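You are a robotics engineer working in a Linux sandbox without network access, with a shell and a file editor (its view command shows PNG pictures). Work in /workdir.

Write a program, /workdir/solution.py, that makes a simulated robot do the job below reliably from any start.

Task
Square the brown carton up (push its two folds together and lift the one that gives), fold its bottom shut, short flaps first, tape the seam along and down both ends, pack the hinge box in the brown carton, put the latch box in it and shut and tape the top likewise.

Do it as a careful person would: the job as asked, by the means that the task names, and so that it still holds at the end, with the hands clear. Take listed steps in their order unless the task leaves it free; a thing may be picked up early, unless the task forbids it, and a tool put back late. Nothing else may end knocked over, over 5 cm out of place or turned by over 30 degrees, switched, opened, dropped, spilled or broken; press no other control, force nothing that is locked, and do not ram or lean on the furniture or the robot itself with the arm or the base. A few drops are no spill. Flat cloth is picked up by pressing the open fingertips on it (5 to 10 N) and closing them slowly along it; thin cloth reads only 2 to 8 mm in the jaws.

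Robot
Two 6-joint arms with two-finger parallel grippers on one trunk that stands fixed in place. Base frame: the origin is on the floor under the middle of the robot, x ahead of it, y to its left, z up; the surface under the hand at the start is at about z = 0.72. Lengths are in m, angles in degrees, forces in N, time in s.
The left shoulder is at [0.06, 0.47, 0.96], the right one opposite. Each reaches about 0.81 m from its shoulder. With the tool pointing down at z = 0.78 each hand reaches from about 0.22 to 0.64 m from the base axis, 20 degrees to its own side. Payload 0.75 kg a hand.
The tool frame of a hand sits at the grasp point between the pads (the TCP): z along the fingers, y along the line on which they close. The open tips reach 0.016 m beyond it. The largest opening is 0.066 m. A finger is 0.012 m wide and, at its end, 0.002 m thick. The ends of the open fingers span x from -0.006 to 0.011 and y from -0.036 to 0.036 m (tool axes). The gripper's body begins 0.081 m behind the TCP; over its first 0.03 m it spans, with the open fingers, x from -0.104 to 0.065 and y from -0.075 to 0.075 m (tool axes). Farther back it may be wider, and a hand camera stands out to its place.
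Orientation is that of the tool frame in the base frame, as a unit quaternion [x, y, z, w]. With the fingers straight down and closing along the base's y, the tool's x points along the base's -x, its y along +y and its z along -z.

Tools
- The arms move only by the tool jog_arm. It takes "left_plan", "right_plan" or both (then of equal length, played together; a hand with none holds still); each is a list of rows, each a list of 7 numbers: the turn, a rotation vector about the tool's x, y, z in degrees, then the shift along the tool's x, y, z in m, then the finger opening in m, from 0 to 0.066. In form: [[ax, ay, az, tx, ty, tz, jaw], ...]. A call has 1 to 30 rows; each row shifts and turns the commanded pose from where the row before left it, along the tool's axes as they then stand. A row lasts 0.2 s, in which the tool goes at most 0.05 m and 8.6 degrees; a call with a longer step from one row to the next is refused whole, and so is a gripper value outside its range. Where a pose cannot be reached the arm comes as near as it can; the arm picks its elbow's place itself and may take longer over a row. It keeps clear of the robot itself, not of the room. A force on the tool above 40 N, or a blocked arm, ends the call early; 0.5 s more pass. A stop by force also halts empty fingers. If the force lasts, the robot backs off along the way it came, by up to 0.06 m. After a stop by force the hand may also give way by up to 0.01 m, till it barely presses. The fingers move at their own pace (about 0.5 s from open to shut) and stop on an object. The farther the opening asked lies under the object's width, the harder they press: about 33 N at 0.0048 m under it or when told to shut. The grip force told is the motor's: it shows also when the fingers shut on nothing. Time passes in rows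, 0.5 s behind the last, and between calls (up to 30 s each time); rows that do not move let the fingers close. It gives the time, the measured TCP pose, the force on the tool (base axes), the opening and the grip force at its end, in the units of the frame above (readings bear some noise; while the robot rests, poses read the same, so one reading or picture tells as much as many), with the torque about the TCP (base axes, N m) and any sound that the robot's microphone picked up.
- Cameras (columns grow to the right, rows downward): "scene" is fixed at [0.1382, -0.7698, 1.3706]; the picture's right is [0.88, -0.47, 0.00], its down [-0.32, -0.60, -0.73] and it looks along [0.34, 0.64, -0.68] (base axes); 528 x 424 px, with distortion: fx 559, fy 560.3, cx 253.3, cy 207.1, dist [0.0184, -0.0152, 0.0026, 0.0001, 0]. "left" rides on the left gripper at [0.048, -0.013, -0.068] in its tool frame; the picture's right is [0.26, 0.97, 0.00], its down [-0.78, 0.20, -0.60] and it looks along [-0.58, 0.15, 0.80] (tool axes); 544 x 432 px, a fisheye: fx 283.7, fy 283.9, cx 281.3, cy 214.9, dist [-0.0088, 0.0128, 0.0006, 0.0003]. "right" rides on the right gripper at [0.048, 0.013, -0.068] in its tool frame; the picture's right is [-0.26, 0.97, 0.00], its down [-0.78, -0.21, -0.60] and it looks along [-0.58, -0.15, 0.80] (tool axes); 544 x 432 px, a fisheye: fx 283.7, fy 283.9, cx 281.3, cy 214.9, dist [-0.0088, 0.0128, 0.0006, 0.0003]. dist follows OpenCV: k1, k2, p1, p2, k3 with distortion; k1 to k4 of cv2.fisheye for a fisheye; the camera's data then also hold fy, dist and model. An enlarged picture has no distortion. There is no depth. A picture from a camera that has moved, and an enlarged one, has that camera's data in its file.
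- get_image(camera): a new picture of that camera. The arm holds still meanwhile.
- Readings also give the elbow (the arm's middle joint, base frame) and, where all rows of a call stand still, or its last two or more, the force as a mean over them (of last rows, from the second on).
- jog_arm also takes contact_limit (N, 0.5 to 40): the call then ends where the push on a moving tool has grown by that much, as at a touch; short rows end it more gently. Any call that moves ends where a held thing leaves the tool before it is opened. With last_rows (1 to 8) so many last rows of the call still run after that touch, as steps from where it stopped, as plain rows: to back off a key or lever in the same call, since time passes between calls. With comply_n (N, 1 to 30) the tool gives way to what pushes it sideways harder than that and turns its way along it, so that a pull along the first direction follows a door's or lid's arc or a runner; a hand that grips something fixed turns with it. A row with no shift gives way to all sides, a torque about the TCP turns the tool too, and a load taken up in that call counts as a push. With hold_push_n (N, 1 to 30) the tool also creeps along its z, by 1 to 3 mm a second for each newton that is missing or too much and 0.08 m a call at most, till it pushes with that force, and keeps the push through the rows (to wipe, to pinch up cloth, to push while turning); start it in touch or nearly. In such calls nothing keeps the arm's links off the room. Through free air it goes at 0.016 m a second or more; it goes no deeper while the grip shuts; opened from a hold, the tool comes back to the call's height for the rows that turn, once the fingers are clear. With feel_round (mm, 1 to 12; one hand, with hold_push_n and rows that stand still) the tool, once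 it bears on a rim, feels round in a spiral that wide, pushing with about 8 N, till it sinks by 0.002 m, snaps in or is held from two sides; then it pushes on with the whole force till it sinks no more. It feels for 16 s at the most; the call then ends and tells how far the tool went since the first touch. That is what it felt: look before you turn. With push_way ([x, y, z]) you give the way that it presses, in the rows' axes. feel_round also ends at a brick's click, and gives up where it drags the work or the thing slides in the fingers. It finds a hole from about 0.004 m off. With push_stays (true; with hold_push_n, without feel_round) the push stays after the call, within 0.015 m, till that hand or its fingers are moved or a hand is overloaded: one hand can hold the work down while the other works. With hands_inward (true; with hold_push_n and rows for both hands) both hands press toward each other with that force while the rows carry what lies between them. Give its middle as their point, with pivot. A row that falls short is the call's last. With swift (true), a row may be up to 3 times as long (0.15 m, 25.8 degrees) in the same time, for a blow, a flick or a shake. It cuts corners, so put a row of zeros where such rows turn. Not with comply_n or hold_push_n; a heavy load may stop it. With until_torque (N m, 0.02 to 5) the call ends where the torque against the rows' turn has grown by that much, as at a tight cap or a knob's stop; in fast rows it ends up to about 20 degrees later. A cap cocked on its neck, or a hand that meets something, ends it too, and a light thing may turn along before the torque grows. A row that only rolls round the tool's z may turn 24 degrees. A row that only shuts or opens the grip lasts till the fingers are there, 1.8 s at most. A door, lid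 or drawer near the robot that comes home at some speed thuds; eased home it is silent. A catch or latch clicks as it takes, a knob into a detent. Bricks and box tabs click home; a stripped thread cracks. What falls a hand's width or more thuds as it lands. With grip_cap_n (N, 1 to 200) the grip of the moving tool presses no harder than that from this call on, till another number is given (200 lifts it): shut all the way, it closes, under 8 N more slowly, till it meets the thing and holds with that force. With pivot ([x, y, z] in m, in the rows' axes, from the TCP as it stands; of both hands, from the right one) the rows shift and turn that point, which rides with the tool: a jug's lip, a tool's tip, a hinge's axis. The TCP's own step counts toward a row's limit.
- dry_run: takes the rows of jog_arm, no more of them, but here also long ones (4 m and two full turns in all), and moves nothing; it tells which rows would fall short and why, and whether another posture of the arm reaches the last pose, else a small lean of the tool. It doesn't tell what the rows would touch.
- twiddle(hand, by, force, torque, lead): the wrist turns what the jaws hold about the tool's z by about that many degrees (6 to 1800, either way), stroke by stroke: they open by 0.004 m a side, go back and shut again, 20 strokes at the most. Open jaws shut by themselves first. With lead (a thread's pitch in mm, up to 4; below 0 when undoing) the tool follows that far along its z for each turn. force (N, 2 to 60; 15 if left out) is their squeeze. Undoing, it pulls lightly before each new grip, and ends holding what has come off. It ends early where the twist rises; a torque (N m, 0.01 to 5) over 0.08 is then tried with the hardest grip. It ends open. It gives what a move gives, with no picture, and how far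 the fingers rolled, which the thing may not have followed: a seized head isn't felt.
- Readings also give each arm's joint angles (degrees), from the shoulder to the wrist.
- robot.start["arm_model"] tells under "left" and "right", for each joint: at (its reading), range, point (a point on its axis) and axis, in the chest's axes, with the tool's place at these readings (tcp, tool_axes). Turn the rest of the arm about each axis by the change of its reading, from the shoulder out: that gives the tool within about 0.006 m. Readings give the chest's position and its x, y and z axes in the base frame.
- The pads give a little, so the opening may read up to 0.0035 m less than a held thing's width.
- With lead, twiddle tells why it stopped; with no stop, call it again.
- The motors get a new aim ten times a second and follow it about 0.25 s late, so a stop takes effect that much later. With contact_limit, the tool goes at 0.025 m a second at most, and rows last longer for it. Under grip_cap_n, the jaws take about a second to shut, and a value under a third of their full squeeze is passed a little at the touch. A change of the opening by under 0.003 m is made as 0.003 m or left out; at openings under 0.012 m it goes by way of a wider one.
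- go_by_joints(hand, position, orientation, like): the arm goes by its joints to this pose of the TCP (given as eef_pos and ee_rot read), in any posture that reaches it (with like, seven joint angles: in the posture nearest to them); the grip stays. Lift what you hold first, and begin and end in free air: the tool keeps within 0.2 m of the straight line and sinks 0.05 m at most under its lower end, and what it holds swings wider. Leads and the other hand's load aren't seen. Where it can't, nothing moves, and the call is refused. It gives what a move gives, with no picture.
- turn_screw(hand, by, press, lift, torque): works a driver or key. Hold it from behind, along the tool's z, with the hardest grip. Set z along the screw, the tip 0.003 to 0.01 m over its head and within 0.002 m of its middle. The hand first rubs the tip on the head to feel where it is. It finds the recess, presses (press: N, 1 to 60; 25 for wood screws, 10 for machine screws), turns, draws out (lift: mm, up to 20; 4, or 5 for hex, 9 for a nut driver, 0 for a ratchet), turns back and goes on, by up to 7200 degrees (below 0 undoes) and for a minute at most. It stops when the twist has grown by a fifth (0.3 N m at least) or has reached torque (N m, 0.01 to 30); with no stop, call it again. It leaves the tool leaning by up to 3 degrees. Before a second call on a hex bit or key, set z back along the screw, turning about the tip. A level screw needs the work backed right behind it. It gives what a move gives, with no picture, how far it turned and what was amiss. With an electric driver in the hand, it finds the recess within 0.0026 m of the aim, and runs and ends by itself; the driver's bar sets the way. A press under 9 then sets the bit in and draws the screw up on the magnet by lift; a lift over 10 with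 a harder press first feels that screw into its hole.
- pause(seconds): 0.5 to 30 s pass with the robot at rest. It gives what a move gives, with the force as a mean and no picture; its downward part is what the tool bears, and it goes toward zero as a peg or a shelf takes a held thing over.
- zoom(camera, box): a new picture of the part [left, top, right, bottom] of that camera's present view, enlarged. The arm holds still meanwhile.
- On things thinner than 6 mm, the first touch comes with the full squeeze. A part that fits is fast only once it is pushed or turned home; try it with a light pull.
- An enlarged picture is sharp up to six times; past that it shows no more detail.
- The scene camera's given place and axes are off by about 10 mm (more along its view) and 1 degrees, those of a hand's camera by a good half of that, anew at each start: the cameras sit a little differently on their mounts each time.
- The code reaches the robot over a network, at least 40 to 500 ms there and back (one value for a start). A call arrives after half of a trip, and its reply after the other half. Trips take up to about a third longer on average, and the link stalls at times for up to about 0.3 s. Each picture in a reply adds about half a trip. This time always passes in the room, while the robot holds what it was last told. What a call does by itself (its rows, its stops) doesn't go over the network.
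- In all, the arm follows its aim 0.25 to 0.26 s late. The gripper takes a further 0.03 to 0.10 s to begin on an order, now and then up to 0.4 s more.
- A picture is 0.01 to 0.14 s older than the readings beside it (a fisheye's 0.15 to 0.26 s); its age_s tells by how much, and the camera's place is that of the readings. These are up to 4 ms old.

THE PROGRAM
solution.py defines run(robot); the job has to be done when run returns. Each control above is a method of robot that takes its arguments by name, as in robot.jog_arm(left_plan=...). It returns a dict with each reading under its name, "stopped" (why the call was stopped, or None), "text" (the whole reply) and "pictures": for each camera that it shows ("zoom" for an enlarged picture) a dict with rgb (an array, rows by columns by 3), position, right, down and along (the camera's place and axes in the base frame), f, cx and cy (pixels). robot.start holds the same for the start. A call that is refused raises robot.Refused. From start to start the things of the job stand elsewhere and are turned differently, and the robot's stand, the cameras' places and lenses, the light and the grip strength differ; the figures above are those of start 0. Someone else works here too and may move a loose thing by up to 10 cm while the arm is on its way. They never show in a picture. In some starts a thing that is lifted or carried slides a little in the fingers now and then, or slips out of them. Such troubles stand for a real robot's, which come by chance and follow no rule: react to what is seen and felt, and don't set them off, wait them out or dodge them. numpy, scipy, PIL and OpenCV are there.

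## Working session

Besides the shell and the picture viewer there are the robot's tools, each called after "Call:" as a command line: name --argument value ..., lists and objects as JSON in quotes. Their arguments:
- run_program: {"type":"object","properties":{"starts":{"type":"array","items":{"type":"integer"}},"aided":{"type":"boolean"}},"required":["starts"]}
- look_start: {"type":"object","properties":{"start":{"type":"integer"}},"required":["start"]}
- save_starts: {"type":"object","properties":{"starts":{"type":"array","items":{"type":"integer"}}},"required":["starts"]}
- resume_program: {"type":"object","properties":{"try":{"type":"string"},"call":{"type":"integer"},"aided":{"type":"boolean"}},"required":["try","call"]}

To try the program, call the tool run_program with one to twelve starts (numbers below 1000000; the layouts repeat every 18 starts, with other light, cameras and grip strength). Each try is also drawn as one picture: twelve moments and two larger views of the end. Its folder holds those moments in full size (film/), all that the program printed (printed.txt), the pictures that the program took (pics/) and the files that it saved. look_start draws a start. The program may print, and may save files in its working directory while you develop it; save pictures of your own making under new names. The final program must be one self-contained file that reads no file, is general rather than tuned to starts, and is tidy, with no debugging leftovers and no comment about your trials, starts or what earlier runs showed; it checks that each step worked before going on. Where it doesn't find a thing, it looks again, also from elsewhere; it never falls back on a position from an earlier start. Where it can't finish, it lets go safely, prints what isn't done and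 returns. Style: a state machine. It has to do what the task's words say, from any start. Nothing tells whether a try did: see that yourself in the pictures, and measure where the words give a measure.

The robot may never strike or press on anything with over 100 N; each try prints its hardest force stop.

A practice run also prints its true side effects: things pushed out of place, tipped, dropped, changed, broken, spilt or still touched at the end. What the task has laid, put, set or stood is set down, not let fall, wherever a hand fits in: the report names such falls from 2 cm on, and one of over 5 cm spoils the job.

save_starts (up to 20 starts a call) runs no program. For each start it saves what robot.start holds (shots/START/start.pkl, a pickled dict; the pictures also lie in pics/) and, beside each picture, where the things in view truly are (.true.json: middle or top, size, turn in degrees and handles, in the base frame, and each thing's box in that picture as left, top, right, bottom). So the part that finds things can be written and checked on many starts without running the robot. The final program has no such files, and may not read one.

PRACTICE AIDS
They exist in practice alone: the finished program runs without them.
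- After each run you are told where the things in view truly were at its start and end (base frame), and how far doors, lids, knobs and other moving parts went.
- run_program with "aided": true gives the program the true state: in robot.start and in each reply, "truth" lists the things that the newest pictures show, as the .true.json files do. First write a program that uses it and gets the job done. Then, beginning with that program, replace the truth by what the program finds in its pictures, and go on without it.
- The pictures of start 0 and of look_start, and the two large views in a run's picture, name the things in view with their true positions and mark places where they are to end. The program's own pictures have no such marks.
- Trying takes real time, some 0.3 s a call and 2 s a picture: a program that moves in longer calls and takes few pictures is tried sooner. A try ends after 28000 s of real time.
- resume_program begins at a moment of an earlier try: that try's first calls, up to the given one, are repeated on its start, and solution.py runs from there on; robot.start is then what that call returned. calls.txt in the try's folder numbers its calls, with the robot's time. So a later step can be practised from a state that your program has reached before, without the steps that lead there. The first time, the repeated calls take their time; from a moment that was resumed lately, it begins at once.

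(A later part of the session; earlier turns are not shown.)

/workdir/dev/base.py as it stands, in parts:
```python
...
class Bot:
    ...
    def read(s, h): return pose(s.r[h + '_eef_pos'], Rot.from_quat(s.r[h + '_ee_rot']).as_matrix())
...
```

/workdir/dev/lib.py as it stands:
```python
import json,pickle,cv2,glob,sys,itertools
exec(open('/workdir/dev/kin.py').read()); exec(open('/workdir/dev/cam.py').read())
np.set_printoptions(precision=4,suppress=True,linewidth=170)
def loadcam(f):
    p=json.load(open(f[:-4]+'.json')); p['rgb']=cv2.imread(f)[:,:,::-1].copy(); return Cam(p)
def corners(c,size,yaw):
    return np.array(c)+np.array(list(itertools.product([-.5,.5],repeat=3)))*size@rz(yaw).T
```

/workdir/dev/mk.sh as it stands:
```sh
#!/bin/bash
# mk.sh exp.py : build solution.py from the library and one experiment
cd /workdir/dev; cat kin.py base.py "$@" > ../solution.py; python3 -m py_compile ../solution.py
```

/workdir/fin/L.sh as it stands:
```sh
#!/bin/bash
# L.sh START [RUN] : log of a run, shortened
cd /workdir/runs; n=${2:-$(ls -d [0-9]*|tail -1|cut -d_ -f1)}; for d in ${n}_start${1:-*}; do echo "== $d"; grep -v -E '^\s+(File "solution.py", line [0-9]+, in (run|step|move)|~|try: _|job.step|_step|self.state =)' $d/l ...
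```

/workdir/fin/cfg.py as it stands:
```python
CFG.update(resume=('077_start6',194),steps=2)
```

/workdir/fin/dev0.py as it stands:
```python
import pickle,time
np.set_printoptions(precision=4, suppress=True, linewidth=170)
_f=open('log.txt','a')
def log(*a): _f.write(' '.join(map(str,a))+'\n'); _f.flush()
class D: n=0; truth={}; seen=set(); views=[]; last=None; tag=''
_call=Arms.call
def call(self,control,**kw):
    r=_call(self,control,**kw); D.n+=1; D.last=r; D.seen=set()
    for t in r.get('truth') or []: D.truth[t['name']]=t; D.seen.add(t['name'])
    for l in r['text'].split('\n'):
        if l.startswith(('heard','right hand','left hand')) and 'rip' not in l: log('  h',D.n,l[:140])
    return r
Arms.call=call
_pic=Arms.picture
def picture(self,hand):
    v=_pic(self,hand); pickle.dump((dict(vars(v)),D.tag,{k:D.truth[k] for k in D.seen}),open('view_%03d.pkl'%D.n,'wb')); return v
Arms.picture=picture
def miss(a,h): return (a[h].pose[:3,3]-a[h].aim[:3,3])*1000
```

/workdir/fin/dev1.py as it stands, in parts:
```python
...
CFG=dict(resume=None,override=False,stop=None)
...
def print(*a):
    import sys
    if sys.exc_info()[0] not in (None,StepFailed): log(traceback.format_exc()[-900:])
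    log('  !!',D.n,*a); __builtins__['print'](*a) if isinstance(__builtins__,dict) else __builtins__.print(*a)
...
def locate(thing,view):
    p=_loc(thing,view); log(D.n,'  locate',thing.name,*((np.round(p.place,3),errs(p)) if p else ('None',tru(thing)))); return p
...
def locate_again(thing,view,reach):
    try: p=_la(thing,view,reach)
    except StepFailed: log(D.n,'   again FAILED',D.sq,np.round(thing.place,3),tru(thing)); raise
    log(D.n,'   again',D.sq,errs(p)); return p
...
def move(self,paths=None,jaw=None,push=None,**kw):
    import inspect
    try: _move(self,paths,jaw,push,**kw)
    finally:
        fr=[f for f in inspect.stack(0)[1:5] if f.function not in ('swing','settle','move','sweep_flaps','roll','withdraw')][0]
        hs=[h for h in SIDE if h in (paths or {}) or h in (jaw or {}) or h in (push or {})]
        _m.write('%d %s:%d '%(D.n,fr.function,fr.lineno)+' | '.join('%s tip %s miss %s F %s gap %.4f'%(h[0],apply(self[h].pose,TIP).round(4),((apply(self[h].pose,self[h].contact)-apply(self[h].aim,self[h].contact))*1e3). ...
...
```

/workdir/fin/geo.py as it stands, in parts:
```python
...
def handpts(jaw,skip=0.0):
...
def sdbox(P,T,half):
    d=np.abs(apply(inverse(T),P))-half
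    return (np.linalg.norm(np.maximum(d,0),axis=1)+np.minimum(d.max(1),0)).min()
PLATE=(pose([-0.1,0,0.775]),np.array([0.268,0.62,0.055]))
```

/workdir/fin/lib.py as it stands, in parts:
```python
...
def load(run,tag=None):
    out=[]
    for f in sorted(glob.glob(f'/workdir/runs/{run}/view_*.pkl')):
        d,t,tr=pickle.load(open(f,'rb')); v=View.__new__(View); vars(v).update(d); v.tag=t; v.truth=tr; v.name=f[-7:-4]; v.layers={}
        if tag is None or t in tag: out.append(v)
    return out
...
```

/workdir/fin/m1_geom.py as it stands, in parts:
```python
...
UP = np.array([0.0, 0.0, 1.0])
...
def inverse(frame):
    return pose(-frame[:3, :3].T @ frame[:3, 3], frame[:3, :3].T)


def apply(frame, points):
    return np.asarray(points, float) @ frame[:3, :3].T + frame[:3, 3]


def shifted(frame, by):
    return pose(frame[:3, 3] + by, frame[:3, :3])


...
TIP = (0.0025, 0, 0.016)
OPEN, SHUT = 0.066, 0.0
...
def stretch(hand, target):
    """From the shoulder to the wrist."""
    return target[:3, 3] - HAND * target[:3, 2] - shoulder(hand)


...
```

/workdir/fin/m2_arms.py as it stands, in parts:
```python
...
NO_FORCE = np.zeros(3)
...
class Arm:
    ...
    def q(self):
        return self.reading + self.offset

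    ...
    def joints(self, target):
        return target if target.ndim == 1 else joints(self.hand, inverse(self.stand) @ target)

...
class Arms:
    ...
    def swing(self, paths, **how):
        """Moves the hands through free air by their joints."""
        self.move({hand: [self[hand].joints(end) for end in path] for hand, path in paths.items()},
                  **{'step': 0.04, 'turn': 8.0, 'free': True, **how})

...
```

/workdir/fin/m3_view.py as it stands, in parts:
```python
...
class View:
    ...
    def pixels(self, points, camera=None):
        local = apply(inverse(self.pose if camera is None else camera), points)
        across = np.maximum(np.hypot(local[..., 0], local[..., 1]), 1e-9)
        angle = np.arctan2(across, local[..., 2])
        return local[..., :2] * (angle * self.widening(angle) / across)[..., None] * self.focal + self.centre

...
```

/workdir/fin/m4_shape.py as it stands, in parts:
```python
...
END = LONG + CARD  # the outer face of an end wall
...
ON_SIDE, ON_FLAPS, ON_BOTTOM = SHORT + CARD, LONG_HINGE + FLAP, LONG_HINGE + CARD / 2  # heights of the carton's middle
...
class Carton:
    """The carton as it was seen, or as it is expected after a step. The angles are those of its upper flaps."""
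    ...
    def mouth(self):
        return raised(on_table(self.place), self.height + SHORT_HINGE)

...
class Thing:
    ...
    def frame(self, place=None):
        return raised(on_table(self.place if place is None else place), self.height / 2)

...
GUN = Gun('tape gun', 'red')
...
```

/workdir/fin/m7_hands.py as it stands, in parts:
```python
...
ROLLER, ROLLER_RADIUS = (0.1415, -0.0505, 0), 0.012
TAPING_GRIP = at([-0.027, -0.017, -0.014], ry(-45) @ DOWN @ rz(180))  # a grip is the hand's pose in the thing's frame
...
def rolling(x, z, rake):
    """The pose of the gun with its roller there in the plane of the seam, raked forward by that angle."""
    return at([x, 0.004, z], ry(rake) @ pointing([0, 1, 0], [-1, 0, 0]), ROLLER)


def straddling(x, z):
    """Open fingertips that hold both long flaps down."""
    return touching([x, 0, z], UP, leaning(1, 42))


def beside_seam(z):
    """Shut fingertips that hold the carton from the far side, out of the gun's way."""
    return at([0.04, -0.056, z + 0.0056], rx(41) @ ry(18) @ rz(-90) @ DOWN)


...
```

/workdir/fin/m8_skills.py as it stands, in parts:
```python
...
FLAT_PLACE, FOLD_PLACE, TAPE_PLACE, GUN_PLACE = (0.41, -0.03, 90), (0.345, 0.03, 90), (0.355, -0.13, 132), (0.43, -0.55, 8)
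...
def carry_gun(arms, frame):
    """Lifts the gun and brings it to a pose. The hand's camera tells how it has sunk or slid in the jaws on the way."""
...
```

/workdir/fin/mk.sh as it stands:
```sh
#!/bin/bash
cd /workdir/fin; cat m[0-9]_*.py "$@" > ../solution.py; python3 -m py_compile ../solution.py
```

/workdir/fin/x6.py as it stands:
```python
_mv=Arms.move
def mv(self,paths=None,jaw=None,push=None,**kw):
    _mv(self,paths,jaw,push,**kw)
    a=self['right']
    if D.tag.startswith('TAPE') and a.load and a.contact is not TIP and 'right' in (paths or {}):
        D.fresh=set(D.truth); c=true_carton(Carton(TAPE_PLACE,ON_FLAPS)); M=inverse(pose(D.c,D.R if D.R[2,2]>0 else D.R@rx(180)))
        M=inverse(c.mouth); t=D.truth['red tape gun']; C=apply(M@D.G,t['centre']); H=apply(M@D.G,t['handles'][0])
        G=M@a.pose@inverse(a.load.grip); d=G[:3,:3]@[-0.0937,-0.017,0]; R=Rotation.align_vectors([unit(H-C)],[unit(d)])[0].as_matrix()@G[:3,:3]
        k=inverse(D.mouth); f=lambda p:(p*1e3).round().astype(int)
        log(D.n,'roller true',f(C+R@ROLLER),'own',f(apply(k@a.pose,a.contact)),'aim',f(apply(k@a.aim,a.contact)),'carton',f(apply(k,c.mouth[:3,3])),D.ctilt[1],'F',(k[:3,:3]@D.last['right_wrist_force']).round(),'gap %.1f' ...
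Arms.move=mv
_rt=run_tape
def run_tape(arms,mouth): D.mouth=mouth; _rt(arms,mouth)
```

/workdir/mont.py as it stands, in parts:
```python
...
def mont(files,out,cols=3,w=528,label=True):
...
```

View /tmp/a.png

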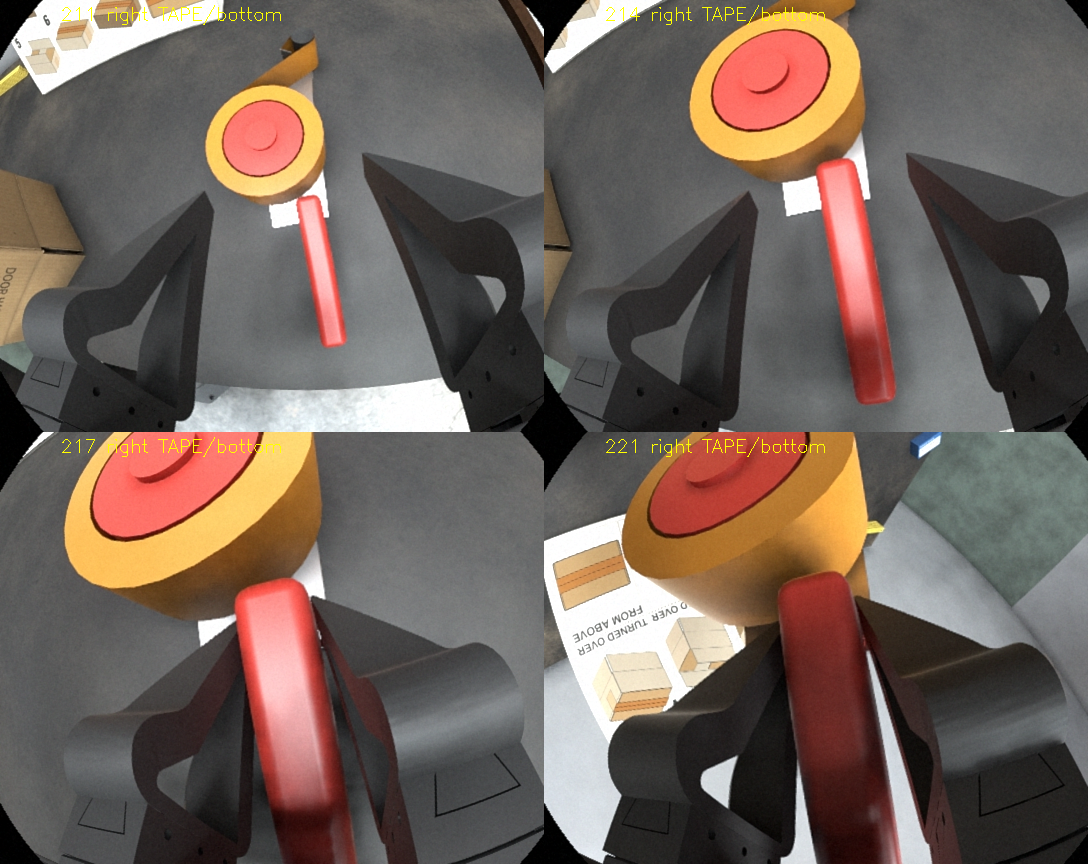

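```bash
cd /workdir/dev; ls -t | head -40 | tr '\n' ' '; grep -n -i -E "rake|blade|tape" *.py | grep -E "#" | cut -c1-220 | head -20; cd ../fin; python3 - <<'EOF'
from lib import *
vs={v.name:v for v in load('077_start6')}
ims=[]
for n in ('209','211'):
    v=vs[n]; t=v.truth['red tape gun']; g=locate(GUN,v) if n=='209' else locate_again(g,v,0.02)
    # top view of the nose at the height of the roller's upper end
    xs=np.arange(0.07,0.17,0.0002); ys=np.arange(0.03,-0.08,-0.0002)
    for z in (0.025,-0.025):
        P=apply(g.frame(),np.stack(np.meshgrid(xs,ys)+(np.full((len(ys),len(xs)),z),),-1)); U=v.pixels(P).astype(np.float32)
        im=cv2.remap(v.rgb[:,:,::-1],U[...,0],U[...,1],cv2.INTER_CUBIC); im=cv2.convertScaleAbs(im,alpha=1.6)
        cv2.circle(im,(int((ROLLER[0]-0.07)/0.0002),int((0.03-ROLLER[1])/0.0002)),60,(0,255,0),1); ims.append(im)
mont(ims,'/tmp/a.png',4,400)
EOF
```

```text
p3.py x1.py x2.py x3.py gunlib.py p2.py base.py x4.py cart.py p1.py geo.py log.txt lay.py last.sh e10.py e9.py e8.py e7.py an6.py e6.py e5.py e4.py e3.py e2.py kin.py an5.py poses.pkl an4.py an3.py an2.py an1.py tour.py lib.py cam.py e1.py mk.sh 
```

View /tmp/a.png

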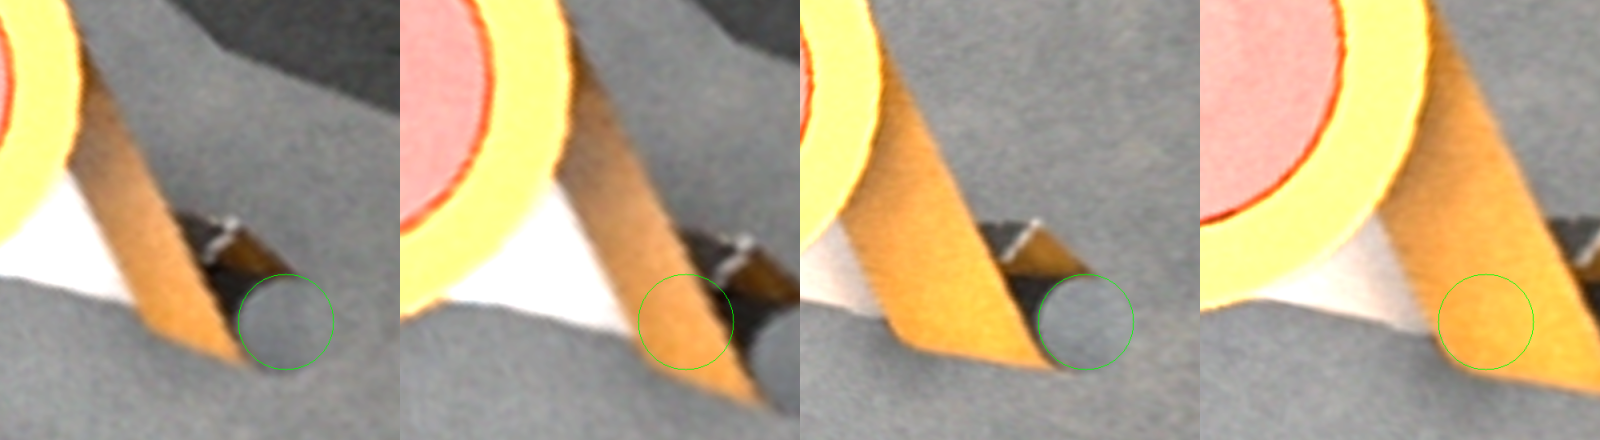

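```bash
cd /workdir/fin; export OMP_NUM_THREADS=1; cat > x7.py <<'EOF'
import inspect
def run_tape(arms, mouth):
    D.mouth=mouth; V=CFG['variants'].pop(0); log('V',V); R=V.get('rake',52); adv=V.get('adv',0)/1e3; F=V.get('F',7.5)
    wall, top = END + ROLLER_RADIUS, 0.017
    carry_gun(arms, mouth @ rolling(-wall - 0.06, 0.03, -30))
    grip = arms['right'].load.grip
    def roll(force, *points, step=0.006):
        arms.move({'right': [mouth @ rolling(*point) @ grip for point in points]}, step=step, turn=4, push={'right': mouth[:3, :3] @ force})
    arms.swing({'left': [mouth @ straddling(0.06, 0.14), mouth @ straddling(0.02, 0.075)]}, jaw={'left': OPEN})
    arms.move({'left': [mouth @ straddling(0.02, 0.007)]}, step=0.01, push={'left': -11 * UP})
    roll(NO_FORCE, (-wall - 0.02, -0.035, -38), (-wall - 0.002, -0.035, -38))
    arms['right'].contact = apply(inverse(grip), ROLLER); D.quiet=True
    roll((7, 0, 0), (-wall, -0.035, -38))
    roll((7.5, 0, 0), (-wall, -0.008, -38))
    roll(NO_FORCE, (-wall - 0.001, 0.004, -34), (-0.121, 0.016, -28), (-0.112, 0.02, -22), (-0.103, 0.019, -18))
    roll((0, 0, -6), (-0.102, top, -18))
    roll((1, 0, -6), (-0.055, top, -3))
    arms.move({'left': [mouth @ straddling(0.02, 0.015), mouth @ straddling(0.03, 0.05)]}, step=0.008, push={'left': NO_FORCE})
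    arms.swing({'left': [mouth @ beside_seam(0.04)]}, jaw={'left': SHUT})
    arms.move({'left': [mouth @ beside_seam(0.007)]}, step=0.008, push={'left': -9 * UP})
    roll((1, 0, -6), (-0.01, top, 8), (0.03, top, 18), (0.07, top, 27), (0.102, top, 34)); D.quiet=False
    roll(NO_FORCE, (0.113, 0.019, 40), (0.123, 0.014, (40+R)/2), (wall + 0.003, 0.002, R), (wall + 0.001, V.get('z0',-0.010), R))
    roll((-F+0.5, 0, 0), (wall-adv, V.get('z0',-0.010)-0.001, R))
    roll((-F, 0, 0), (wall-adv, -0.035, R), step=V.get('step',0.006)); D.quiet=True
    roll(NO_FORCE, (wall, -0.035, R), (wall + 0.015, -0.035, R-4))
    roll(NO_FORCE, (wall + 0.035, 0, 30), (wall + 0.035, 0.05, 10), (wall + 0.03, 0.11, 0))
    arms['right'].contact = TIP
    held = arms['left'].aim
    arms.move({'left': [held, held, shifted(held, [0.02, 0.05, 0.08])]}, push={'left': NO_FORCE})
EOF
sed -i "s/if D.tag.startswith('TAPE') and a.load/if not getattr(D,'quiet',1) and a.load/" x6.py
echo "CFG.update(resume=('077_start6',194),steps=5,stop='TURN',variants=[dict(step=0.002),dict(z0=-0.002),dict(adv=3),dict(adv=6),dict(rake=60)])" > cfg.py; ./mk.sh dev0.py dev1.py x6.py x7.py
python3 - <<'EOF'
import sys; sys.argv=['']
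exec(open('sim.py').read().split("if __name__")[0])
for H in (ON_FLAPS,ON_BOTTOM):
  for R in (52,60,68,76):
    m=Carton(TAPE_PLACE,H).mouth; T=m@rolling(END+0.012,-0.035,R)@TAPING_GRIP; q=joints('right',T); P=apply(T,handpts(0.022))
    L=apply(m@beside_seam(0.007),handpts(0))
    print(H,R,'reach %.3f'%np.linalg.norm(stretch('right',T)),q.round(),'plate %.3f'%sdbox(P,*PLATE),'low %.3f'%P[:,2].min(),'handle end',apply(m@rolling(END+0.012,-0.035,R),[-0.152,-0.017,0]))
EOF
```

```text
0.1215 52 reach 0.528 [ 96.  37.  70. -65.  84.  45.] plate 0.124 low 0.954 handle end [0.127 0.117 1.056]
0.1215 60 reach 0.545 [ 97.  45.  63. -68.  89.  41.] plate 0.095 low 0.925 handle end [0.109 0.137 1.024]
0.1215 68 reach 0.560 [ 99.  52.  56. -72.  94.  36.] plate 0.064 low 0.894 handle end [0.094 0.153 0.99 ]
0.1215 76 reach 0.574 [100.  60.  49. -77.  98.  31.] plate 0.033 low 0.863 handle end [0.083 0.166 0.952]
0.04725 52 reach 0.517 [ 96.  43.  74. -66.  80.  55.] plate 0.050 low 0.880 handle end [0.127 0.117 0.981]
0.04725 60 reach 0.539 [ 97.  51.  66. -69.  86.  50.] plate 0.021 low 0.851 handle end [0.109 0.137 0.95 ]
0.04725 68 reach 0.560 [ 99.  60.  56. -72.  92.  44.] plate -0.010 low 0.820 handle end [0.094 0.153 0.915]
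0.04725 76 reach 0.579 [100.  69.  46. -76.  97.  37.] plate -0.042 low 0.788 handle end [0.083 0.166 0.878]
```

Call:
resume_program --try "077_start6" --call 194 --aided true

```text
start 6: the program ran to its end; ended at 1074 s after 239 calls; force stops 0; side effects: none; picture: runs/079_start6/film.png
truly, at the start (base frame, m): brown carton middle [0.42, -0.185, 0.722], turned -90.0 degrees; hinge box middle [0.41, 0.122, 0.734], turned 110.0 degrees; brown carton inside top [0.38, -0.185, 0.798], turned -90.0 degrees; latch box middle [0.557, 0.009, 0.737], turned 130.0 degrees; brown carton back wall middle [0.42, -0.335, 0.731], turned to 178.0 degrees (shut 90.0, open 0.0); brown carton right wall middle [0.42, -0.37, 0.724], turned to 2.0 degrees (shut 90.0, open 0.0); brown carton back bottom flap middle [0.336, -0.335, 0.731], turned to 0.0 degrees (shut 90.0, open 0.0); brown carton back top flap middle [0.504, -0.335, 0.731], turned to 0.0 degrees (shut 90.0, open 0.0); brown carton right bottom flap middle [0.34, -0.37, 0.724], turned to -0.0 degrees (shut 90.0, open 0.0); brown carton right top flap middle [0.5, -0.37, 0.724], turned to -0.0 degrees (shut 90.0, open 0.0); brown carton left wall middle [0.42, -0.15, 0.728], turned to 2.0 degrees (shut 90.0, open 0.0); brown carton front bottom flap middle [0.336, -0.185, 0.722], turned to 0.0 degrees (shut 90.0, open 0.0); brown carton front top flap middle [0.504, -0.185, 0.722], turned to 0.0 degrees (shut 90.0, open 0.0); brown carton left bottom flap middle [0.34, -0.15, 0.728], turned to 0.0 degrees (shut 90.0, open 0.0); brown carton left top flap middle [0.5, -0.15, 0.728], turned to 0.0 degrees (shut 90.0, open 0.0); red tape gun middle [0.454, -0.606, 0.749], turned 10.0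 degrees
truly, at the end (base frame, m): brown carton middle [0.259, -0.118, 0.841], turned -46.0 degrees; hinge box middle [0.541, 0.301, 0.734], turned 136.0 degrees; brown carton inside top [0.314, -0.064, 0.881], turned -46.0 degrees; latch box middle [0.304, 0.331, 0.737], turned 0.0 degrees; brown carton back bottom flap middle [0.343, -0.038, 0.887], turned to 90.3 degrees (shut 90.0, open 0.0); brown carton back wall middle [0.37, -0.011, 0.841], turned to 90.6 degrees (shut 90.0, open 0.0); brown carton right bottom flap middle [0.366, -0.117, 0.883], turned to 90.0 degrees (shut 90.0, open 0.0); brown carton left bottom flap middle [0.263, -0.012, 0.883], turned to 90.0 degrees (shut 90.0, open 0.0); brown carton front bottom flap middle [0.287, -0.091, 0.887], turned to 90.1 degrees (shut 90.0, open 0.0); brown carton right wall middle [0.393, -0.144, 0.841], turned to 89.4 degrees (shut 90.0, open 0.0); brown carton left wall middle [0.236, 0.016, 0.841], turned to 89.4 degrees (shut 90.0, open 0.0); brown carton right top flap middle [0.393, -0.144, 0.762], turned to -0.0 degrees (shut 90.0, open 0.0); brown carton left top flap middle [0.236, 0.016, 0.762], turned to 0.0 degrees (shut 90.0, open 0.0); brown carton front top flap middle [0.26, -0.117, 0.758], turned to 0.9 degrees (shut 90.0, open 0.0); red tape gun middle [0.464, -0.56, 0.749], turned 6.0 degrees
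truly, parts that move: brown carton back wall turns from 90 (shut) to 0 (open) degrees: 178 at the start, 90.1 to 178 on the way, 90.6 at the end; brown carton right wall turns from 90 (shut) to 0 (open) degrees: 2 at the start, 2 to 89.9 on the way, 89.4 at the end; brown carton back bottom flap turns from 90 (shut) to 0 (open) degrees: 0 at the start, 0 to 90.3 on the way, 90.3 at the end; brown carton back top flap turns from 90 (shut) to 0 (open) degrees: 0 at the start, -1.8 to 0.7 on the way, 0.3 at the end; brown carton right bottom flap turns from 90 (shut) to 0 (open) degrees: -0 at the start, -0 to 90.1 on the way, 90 at the end; brown carton right top flap turns from 90 (shut) to 0 (open) degrees: -0 at the start, -0 to -0 on the way, -0 at the end; brown carton left wall turns from 90 (shut) to 0 (open) degrees: 2 at the start, 2 to 89.9 on the way, 89.4 at the end; brown carton front bottom flap turns from 90 (shut) to 0 (open) degrees: 0 at the start, 0 to 90.3 on the way, 90.1 at the end
```

```bash
cd /workdir/fin; ./L.sh | grep -E "roller|tints|heard|^V|!!" | sed 's/carton.*F/F/'
```

```text
V {'step': 0.002}
236 roller true [125 -3 -14] own [125 3 -14] aim [127 4 -10] F [ 7. -5. -0.] gap 21.7 True
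237 roller true [125 -2 -20] own [119 3 -15] aim [126 4 -11] F [14. -8. -3.] gap 22.3 True
238 roller true [126 -1 -46] own [116 4 -37] aim [126 4 -35] F [ 7. -3. 0.] gap 22.6 True
 h 241 heard: snap
 tints [0.38 0. 0.57]
V {'z0': -0.002}
282 roller true [126 -1 -5] own [125 4 -3] aim [127 4 -2] F [ 12. -10. -2.] gap 21.7 True
283 roller true [126 -2 -7] own [122 4 -2] aim [126 4 -3] F [ 19. -12. -3.] gap 22.0 True
284 roller true [126 1 -44] own [118 5 -34] aim [126 4 -35] F [ 6. -1. 1.] gap 22.3 True
 h 287 heard: snap
 tints [0.37 0.01 0.59]
V {'adv': 3}
328 roller true [129 3 -9] own [127 5 -8] aim [127 4 -10] F [ 4. -3. 0.] gap 21.7 True
329 roller true [124 4 -21] own [117 6 -14] aim [123 4 -11] F [ 21. -13. -5.] gap 22.3 True
330 roller true [125 4 -46] own [114 6 -36] aim [123 4 -35] F [ 6. -1. 2.] gap 22.6 True
 h 333 heard: snap
 tints [ 0.39 -0.03 0.58]
V {'adv': 6}
374 roller true [129 -1 -10] own [126 4 -10] aim [127 4 -10] F [ 5. -3. -0.] gap 21.7 True
375 roller true [125 -2 -23] own [113 4 -15] aim [120 4 -11] F [ 21. -14. -4.] gap 22.6 True
376 roller true [126 -2 -48] own [110 5 -36] aim [120 4 -35] F [ 6. -1. 0.] gap 23.2 True
 h 379 heard: snap
 tints [0.39 0. 0.56]
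V {'rake': 60}
 h 419 heard: snap
420 roller true [26 37 18] own [120 2 1] aim [127 4 -10] F [ 8. -5. 4.] gap 23.2 True
421 roller true [16 35 17] own [111 2 0] aim [126 4 -11] F [ 14. -10. 2.] gap 23.2 True
422 roller true [ 5 36 18] own [105 0 -16] aim [126 4 -35] F [ 4. -3. 8.] gap 25.5 True
```

```bash
cd /workdir/fin; ls; wc -l m*.py; cat cfg.py; cat mk.sh; ls ../runs | tail -20
```

```text
H.py
L.sh
V.py
Z.py
cfg.py
dev0.py
dev1.py
ed.py
geo.py
lib.py
m1_geom.py
m2_arms.py
m3_view.py
m4_shape.py
m5_fit.py
m6_views.py
m7_hands.py
m8_skills.py
m9_job.py
mk.sh
old
sim.py
t1.py
t10.py
t11.py
t12.py
t13.py
t14.py
t2.py
t3.py
t4.py
t5.py
t6.py
t7.py
t8.py
t9.py
views.py
x1.py
x2.py
x3.py
x4.py
x5.py
x6.py
x7.py
  180 m1_geom.py
  181 m2_arms.py
   62 m3_view.py
  173 m4_shape.py
  351 m5_fit.py
   51 m6_views.py
  136 m7_hands.py
  335 m8_skills.py
  313 m9_job.py
 1782 total
CFG.update(resume=('077_start6',194),steps=5,stop='TURN',variants=[dict(step=0.002),dict(z0=-0.002),dict(adv=3),dict(adv=6),dict(rake=60)])
#!/bin/bash
cd /workdir/fin; cat m[0-9]_*.py "$@" > ../solution.py; python3 -m py_compile ../solution.py
067_start2
067_start3
067_start4
067_start5
067_start6
068_start2
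069_start2
070_start2
071_start2
072_start2
073_start2
074_start2
075_start4
076_start2
076_start5
077_start3
077_start4
077_start6
078_start6
079_start6
```

```bash
cd /workdir/fin; cat m0*.py m1*.py m2*.py
```

```text
"""Sets up a flat carton, shuts and tapes its bottom, packs two boxes in it, and shuts and tapes its top.

Lengths are in metres, angles in degrees and forces in newtons. A pose is a 4 x 4 matrix in the base frame.
"""
import itertools
import math
from collections import Counter
from dataclasses import dataclass, field, replace
from enum import Enum

import cv2
import numpy as np
from scipy.ndimage import map_coordinates
from scipy.spatial.transform import Rotation


class StepFailed(Exception):
    """A step did not do what it should; it may be tried again."""


# ---------------------------------------------------------------- geometry

TABLE = 0.72
UP = np.array([0.0, 0.0, 1.0])


def unit(v):
    v = np.asarray(v, float)
    return v / np.maximum(np.linalg.norm(v, axis=-1, keepdims=True), 1e-12)


def sin(angle):
    return math.sin(math.radians(angle))


def cos(angle):
    return math.cos(math.radians(angle))


def wrap(angle, period=360.0):
    return (angle + period / 2) % period - period / 2


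def rx(angle):
    c, s = cos(angle), sin(angle)
    return np.array([[1, 0, 0], [0, c, -s], [0, s, c]])


def ry(angle):
    c, s = cos(angle), sin(angle)
    return np.array([[c, 0, s], [0, 1, 0], [-s, 0, c]])


def rz(angle):
    c, s = cos(angle), sin(angle)
    return np.array([[c, -s, 0], [s, c, 0], [0, 0, 1]])


def turned(vector):
    return Rotation.from_rotvec(vector, degrees=True).as_matrix()


def turn_of(axes):
    return Rotation.from_matrix(axes).as_rotvec(degrees=True)


def pose(point=(0, 0, 0), axes=np.eye(3)):
    result = np.eye(4)
    result[:3, :3], result[:3, 3] = axes, point
    return result


def on_table(place):
    """The frame of a place (x, y, heading) on the table."""
    return pose([place[0], place[1], TABLE], rz(place[2]))


def inverse(frame):
    return pose(-frame[:3, :3].T @ frame[:3, 3], frame[:3, :3].T)


def apply(frame, points):
    return np.asarray(points, float) @ frame[:3, :3].T + frame[:3, 3]


def shifted(frame, by):
    return pose(frame[:3, 3] + by, frame[:3, :3])


def raised(frame, by):
    return shifted(frame, UP * by)


def backed(frame, by):
    """A hand's pose drawn back along its fingers."""
    return frame @ pose([0, 0, -by])


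def blend(a, b, share):
    return pose(a[:3, 3] + (b[:3, 3] - a[:3, 3]) * share,
                a[:3, :3] @ turned(turn_of(a[:3, :3].T @ b[:3, :3]) * share))


def apart(a, b):
    """The distance and the angle between two poses."""
    cosine = (np.trace(a[:3, :3].T @ b[:3, :3]) - 1) / 2
    return np.array([np.linalg.norm(b[:3, 3] - a[:3, 3]), math.degrees(math.acos(min(1, max(-1, cosine))))])


def near(place, other, distance, angle):
    return math.dist(place[:2], other[:2]) < distance and abs(wrap(place[2] - other[2])) < angle


def pointing(z, y):
    """Hand axes with the fingers along z, closing as nearly along y as can be."""
    z = unit(z)
    x = unit(np.cross(y, z))
    return np.column_stack([x, np.cross(z, x), z])


# ---------------------------------------------------------------- kinematics

SIDE = {'left': 1, 'right': -1}
LIMITS = np.array([[-175, 175], [-104, 70], [2, 178], [-175, 175], [-105, 126], [-175, 175]], float)
UPPER_ARM, FOREARM, HAND, CRANK = 0.30594, 0.3, 0.1997, 11.31
FLANGE = ry(90)
DOWN = pointing([0, 0, -1], [0, 1, 0])
TIP = (0.0025, 0, 0.016)
OPEN, SHUT = 0.066, 0.0


def at(point, axes, spot=TIP):
    """The pose with these axes that brings a spot of the hand, by default the fingertips, to the point."""
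    return pose(np.asarray(point, float) - axes @ spot, axes)


def shoulder(hand):
    return np.array([0.06, 0.47 * SIDE[hand], 0.96])


def chain(hand, q):
    """The frames after each of the six joints, and that of the tool."""
    s = SIDE[hand]
    frames = [pose(shoulder(hand), rz(-s * q[0]))]
    for point, axes in (([0, 0, 0], ry(q[1])), ([0.06, 0, 0.3], ry(q[2] - 90)), ([0.2, 0, 0], rx(-s * q[3])),
                        ([0.1, 0, 0], ry(q[4])), ([0.1047, 0, 0], rx(-s * q[5])), ([HAND - 0.1047, 0, 0], FLANGE)):
        frames.append(frames[-1] @ pose(point, axes))
    return frames


def forward(hand, q):
    return chain(hand, q)[-1]


def stretch(hand, target):
    """From the shoulder to the wrist."""
    return target[:3, 3] - HAND * target[:3, 2] - shoulder(hand)


def joints(hand, target, like=None):
    """Joint angles for a tool pose, elbow up, with the wrist bent forward or as near as can be to other angles."""
    s, wrist = SIDE[hand], stretch(hand, target)
    d = np.linalg.norm(wrist)
    if d > UPPER_ARM + FOREARM - 1e-4:
        raise StepFailed(f'a pose lies out of reach of the {hand} hand')
    heading = math.degrees(math.atan2(wrist[1], wrist[0]))
    at_shoulder = math.degrees(math.acos((UPPER_ARM ** 2 + d * d - FOREARM ** 2) / (2 * UPPER_ARM * d)))
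    at_elbow = math.degrees(math.acos((UPPER_ARM ** 2 + FOREARM ** 2 - d * d) / (2 * UPPER_ARM * FOREARM)))
    lift = math.degrees(math.atan2(math.hypot(*wrist[:2]), wrist[2])) - at_shoulder - CRANK
    elbow = 180 - at_elbow + CRANK
    m = (rz(heading) @ ry(lift + elbow - 90)).T @ target[:3, :3] @ FLANGE.T
    twist, bend, roll = np.degrees([math.atan2(m[1, 0], -m[2, 0]), math.acos(min(1, max(-1, m[0, 0]))),
                                    math.atan2(m[0, 1], m[0, 2])])
    q = np.array([-s * heading, lift, elbow, -s * twist, bend, -s * roll])
    if like is None:
        return q
    postures = [like + wrap(v - like) for v in (q, q * [1, 1, 1, 1, -1, 1] + [0, 0, 0, 180, 0, 180])]
    return min(postures, key=lambda v: np.abs(v - like).sum())


# ---------------------------------------------------------------- the arms

FRICTION = np.array([0.155, 0.45, 0.29, 0.125, 0.25, 0.19])  # degrees by which each joint trails its command
FRICTION_UNDER_LOAD = np.array([0, 0.075, 0.027, 0.125, 0, 0])  # more of that for each N m of weight
SAG = np.array([0, 0.08, -0.03, 0.2, 0.16, 0])  # degrees for each N m of the arm's own weight
SOFTNESS = np.array([0.23, 0.42, 0.18, 0.7, 0.3, 3.0])  # degrees for each N m from outside
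NO_FORCE = np.zeros(3)
ROWS = 30  # the most that one call takes


class Arm:
    """What is known of one arm. Its joint angles and poses are true ones: readings with the known errors undone."""

    def __init__(self, hand, reply):
        self.hand = hand
        self.offset, self.stand = np.zeros(6), pose()
        self.update(reply)
        self.mount = inverse(self.pose) @ told_pose(reply['pictures'][hand])
        self.jaw = min(self.gap, OPEN)
        self.contact = TIP
        self.load = None
        self.take_stock()

    def update(self, reply):
        read = pose(reply[f'{self.hand}_eef_pos'], Rotation.from_quat(reply[f'{self.hand}_ee_rot']).as_matrix())
        self.reading = joints(self.hand, read, np.delete(reply[f'{self.hand}_joint angles'], 2))
        self.gap = max(float(reply[f'{self.hand}_finger_gap']), 0.0)

    def take_stock(self):
        """Starts afresh from where the arm stands, as the robot does after a stop."""
        self.goal, self.command = self.q, forward(self.hand, self.reading)
        self.drag, self.push = np.zeros(6), NO_FORCE

    def set_errors(self, offset, stand, mount):
        self.goal = self.goal + offset - self.offset
        self.offset, self.stand, self.mount = offset, stand, mount

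    @property
    def q(self):
        return self.reading + self.offset

    @property
    def pose(self):
        return self.stand @ forward(self.hand, self.q)

    @property
    def aim(self):
        return self.stand @ forward(self.hand, self.goal)

    @property
    def empty(self):
        return self.gap < 0.008

    def joints(self, target):
        return target if target.ndim == 1 else joints(self.hand, inverse(self.stand) @ target)

    def command_for(self, q, push):
        """The command that brings the soft, rubbing joints to q, with the hand pushing as asked."""
        frames, s = chain(self.hand, q), SIDE[self.hand]
        points = np.array([frame[:3, 3] for frame in frames[:6]])
        axes = np.array([frame[:3, k] * sign for frame, k, sign in zip(frames, (2, 1, 1, 0, 1, 0), (-s, 1, 1, -s, 1, -s))])

        def torque(force, point):
            return (np.cross(point - points, force) * axes).sum(1)

        own = (torque(-10 * UP, apply(frames[-1], [0, 0, -0.1])) * [0, 1, 1, 1, 1, 0]
               + torque(-UP, points[4]) * [0, 8, 5, 0, 0, 0] + torque(-UP, points[2]) * [0, 7, 0, 0, 0, 0])
        outer = torque(push, apply(frames[-1], self.contact))
        if self.load:
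            outer += torque(self.load.weight * UP, apply(frames[-1] @ inverse(self.load.grip), self.load.thing.middle))
        lead = self.drag * (FRICTION + np.abs(own) * FRICTION_UNDER_LOAD) - own * SAG + outer * SOFTNESS
        return forward(self.hand, q - self.offset + lead)

    def row(self, q, push):
        """The row of a plan that leads on to q."""
        self.drag = np.clip(self.drag + (q - self.goal) / 0.25, -1, 1)
        target = self.command_for(q, push)
        target = blend(self.command, target, 1 / max(1, *(apart(self.command, target) / [0.049, 8.5])))
        change = inverse(self.command) @ target
        self.goal, self.command, self.push = q, target, push
        return [*map(float, turn_of(change[:3, :3])), *map(float, change[:3, 3]), float(self.jaw)]

    def between(self, start, end, share, like):
        """Joint angles on the way to a pose (in a straight line) or to other joint angles (by the joints)."""
        if end.ndim == 1:
            return start + (end - start) * share
        return joints(self.hand, blend(forward(self.hand, start), inverse(self.stand) @ end, share), like)


class Arms:
    """Moves the two arms along paths, and takes pictures with their cameras."""

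    def __init__(self, robot):
        self.robot = robot
        self.arm = {hand: Arm(hand, robot.start) for hand in SIDE}

    def __getitem__(self, hand):
        return self.arm[hand]

    def call(self, control, **arguments):
        try:
            reply = getattr(self.robot, control)(**arguments)
        except self.robot.Refused as refusal:
            raise StepFailed(f'the robot refused: {refusal}') from refusal
        if 'left_eef_pos' in reply:
            for arm in self.arm.values():
                arm.update(reply)
        return reply

    def plan(self, paths, step, turn):
        """Joint angles, row by row, that take the hands through their paths in step with each other."""
        rows = {hand: [self[hand].goal] for hand in paths}
        for i in range(max(map(len, paths.values()))):
            legs = {hand: (rows[hand][-1], path[min(i, len(path) - 1)]) for hand, path in paths.items()}
            count = 1
            for hand, leg in legs.items():
                way = [forward(hand, self[hand].between(*leg, share, leg[0])) for share in np.linspace(0, 1, 7)]
                count = max(count, *(math.ceil(max(6 * apart(a, b) / [step, turn]) - 1e-6) for a, b in zip(way, way[1:])))
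            for hand, leg in legs.items():
                for j in range(1, count + 1):
                    rows[hand].append(self[hand].between(*leg, j / count, rows[hand][-1]))
        for hand, angles in rows.items():
            readings = np.array(angles) - self[hand].offset
            if (readings < LIMITS[:, 0]).any() or (readings > LIMITS[:, 1]).any():
                raise StepFailed(f'a path leads beyond a joint limit of the {hand} arm')
        return {hand: angles[1:] for hand, angles in rows.items()}

    def move(self, paths=None, jaw=None, push=None, step=0.03, turn=7.0, hold=0, free=False):
        """Moves the hands through their paths: lists of poses or of joint angles.

        The push of a hand grows evenly to the given force. free says that the path ends in free air, so that the
        place where the arm comes to rest tells what the command has to make up for.
        """
        paths, jaw, push = dict(paths or {}), jaw or {}, push or {}
        for hand in (*jaw, *push):
            paths.setdefault(hand, [self[hand].goal])
        rows = self.plan(paths, step, turn)
        moving = len(next(iter(rows.values())))
        pushes = {hand: (self[hand].push, np.asarray(push.get(hand, self[hand].push), float)) for hand in rows}
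        for hand, opening in jaw.items():
            self[hand].jaw = opening
        for first in range(0, moving + hold, ROWS):
            plans = {}
            for hand, angles in rows.items():
                before, after = pushes[hand]
                indices = [min(i, moving - 1) for i in range(first, min(first + ROWS, moving + hold))]
                plans[f'{hand}_plan'] = [self[hand].row(angles[i], before + (after - before) * (i + 1) / moving)
                                         for i in indices]
            reply = self.call('jog_arm', **plans)
            if reply['stopped']:
                for hand in rows:
                    self[hand].take_stock()
                raise StepFailed(f'the arm was stopped: {reply["stopped"]}')
        for arm in map(self.arm.get, rows):
            if arm.load and arm.empty:
                raise StepFailed(f'the {arm.load.thing.name} has slipped out')
            if free:
                arm.command = blend(arm.command, arm.command_for(arm.q, arm.push), 0.6)

    def swing(self, paths, **how):
        """Moves the hands through free air by their joints."""
        self.move({hand: [self[hand].joints(end) for end in path] for hand, path in paths.items()},
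                  **{'step': 0.04, 'turn': 8.0, 'free': True, **how})

    def settle(self, *hands):
        """Makes up for what the hands, in free air, lack of their aim."""
        goals = {hand: [self[hand].goal] for hand in hands}
        for arm in map(self.arm.get, hands):
            arm.goal = arm.q + 0.15 * (arm.goal - arm.q)
            arm.command = arm.command_for(arm.goal, arm.push)
        self.move(goals, hold=1)

    def pause(self, seconds):
        self.call('pause', seconds=seconds)

    def picture(self, hand):
        picture = self.call('get_image', camera=hand)['pictures'][hand]
        arm = self[hand]
        return View(hand, picture, arm.reading, arm.pose, arm.mount, arm.gap)

cat: 'm0*.py': No such file or directory
```

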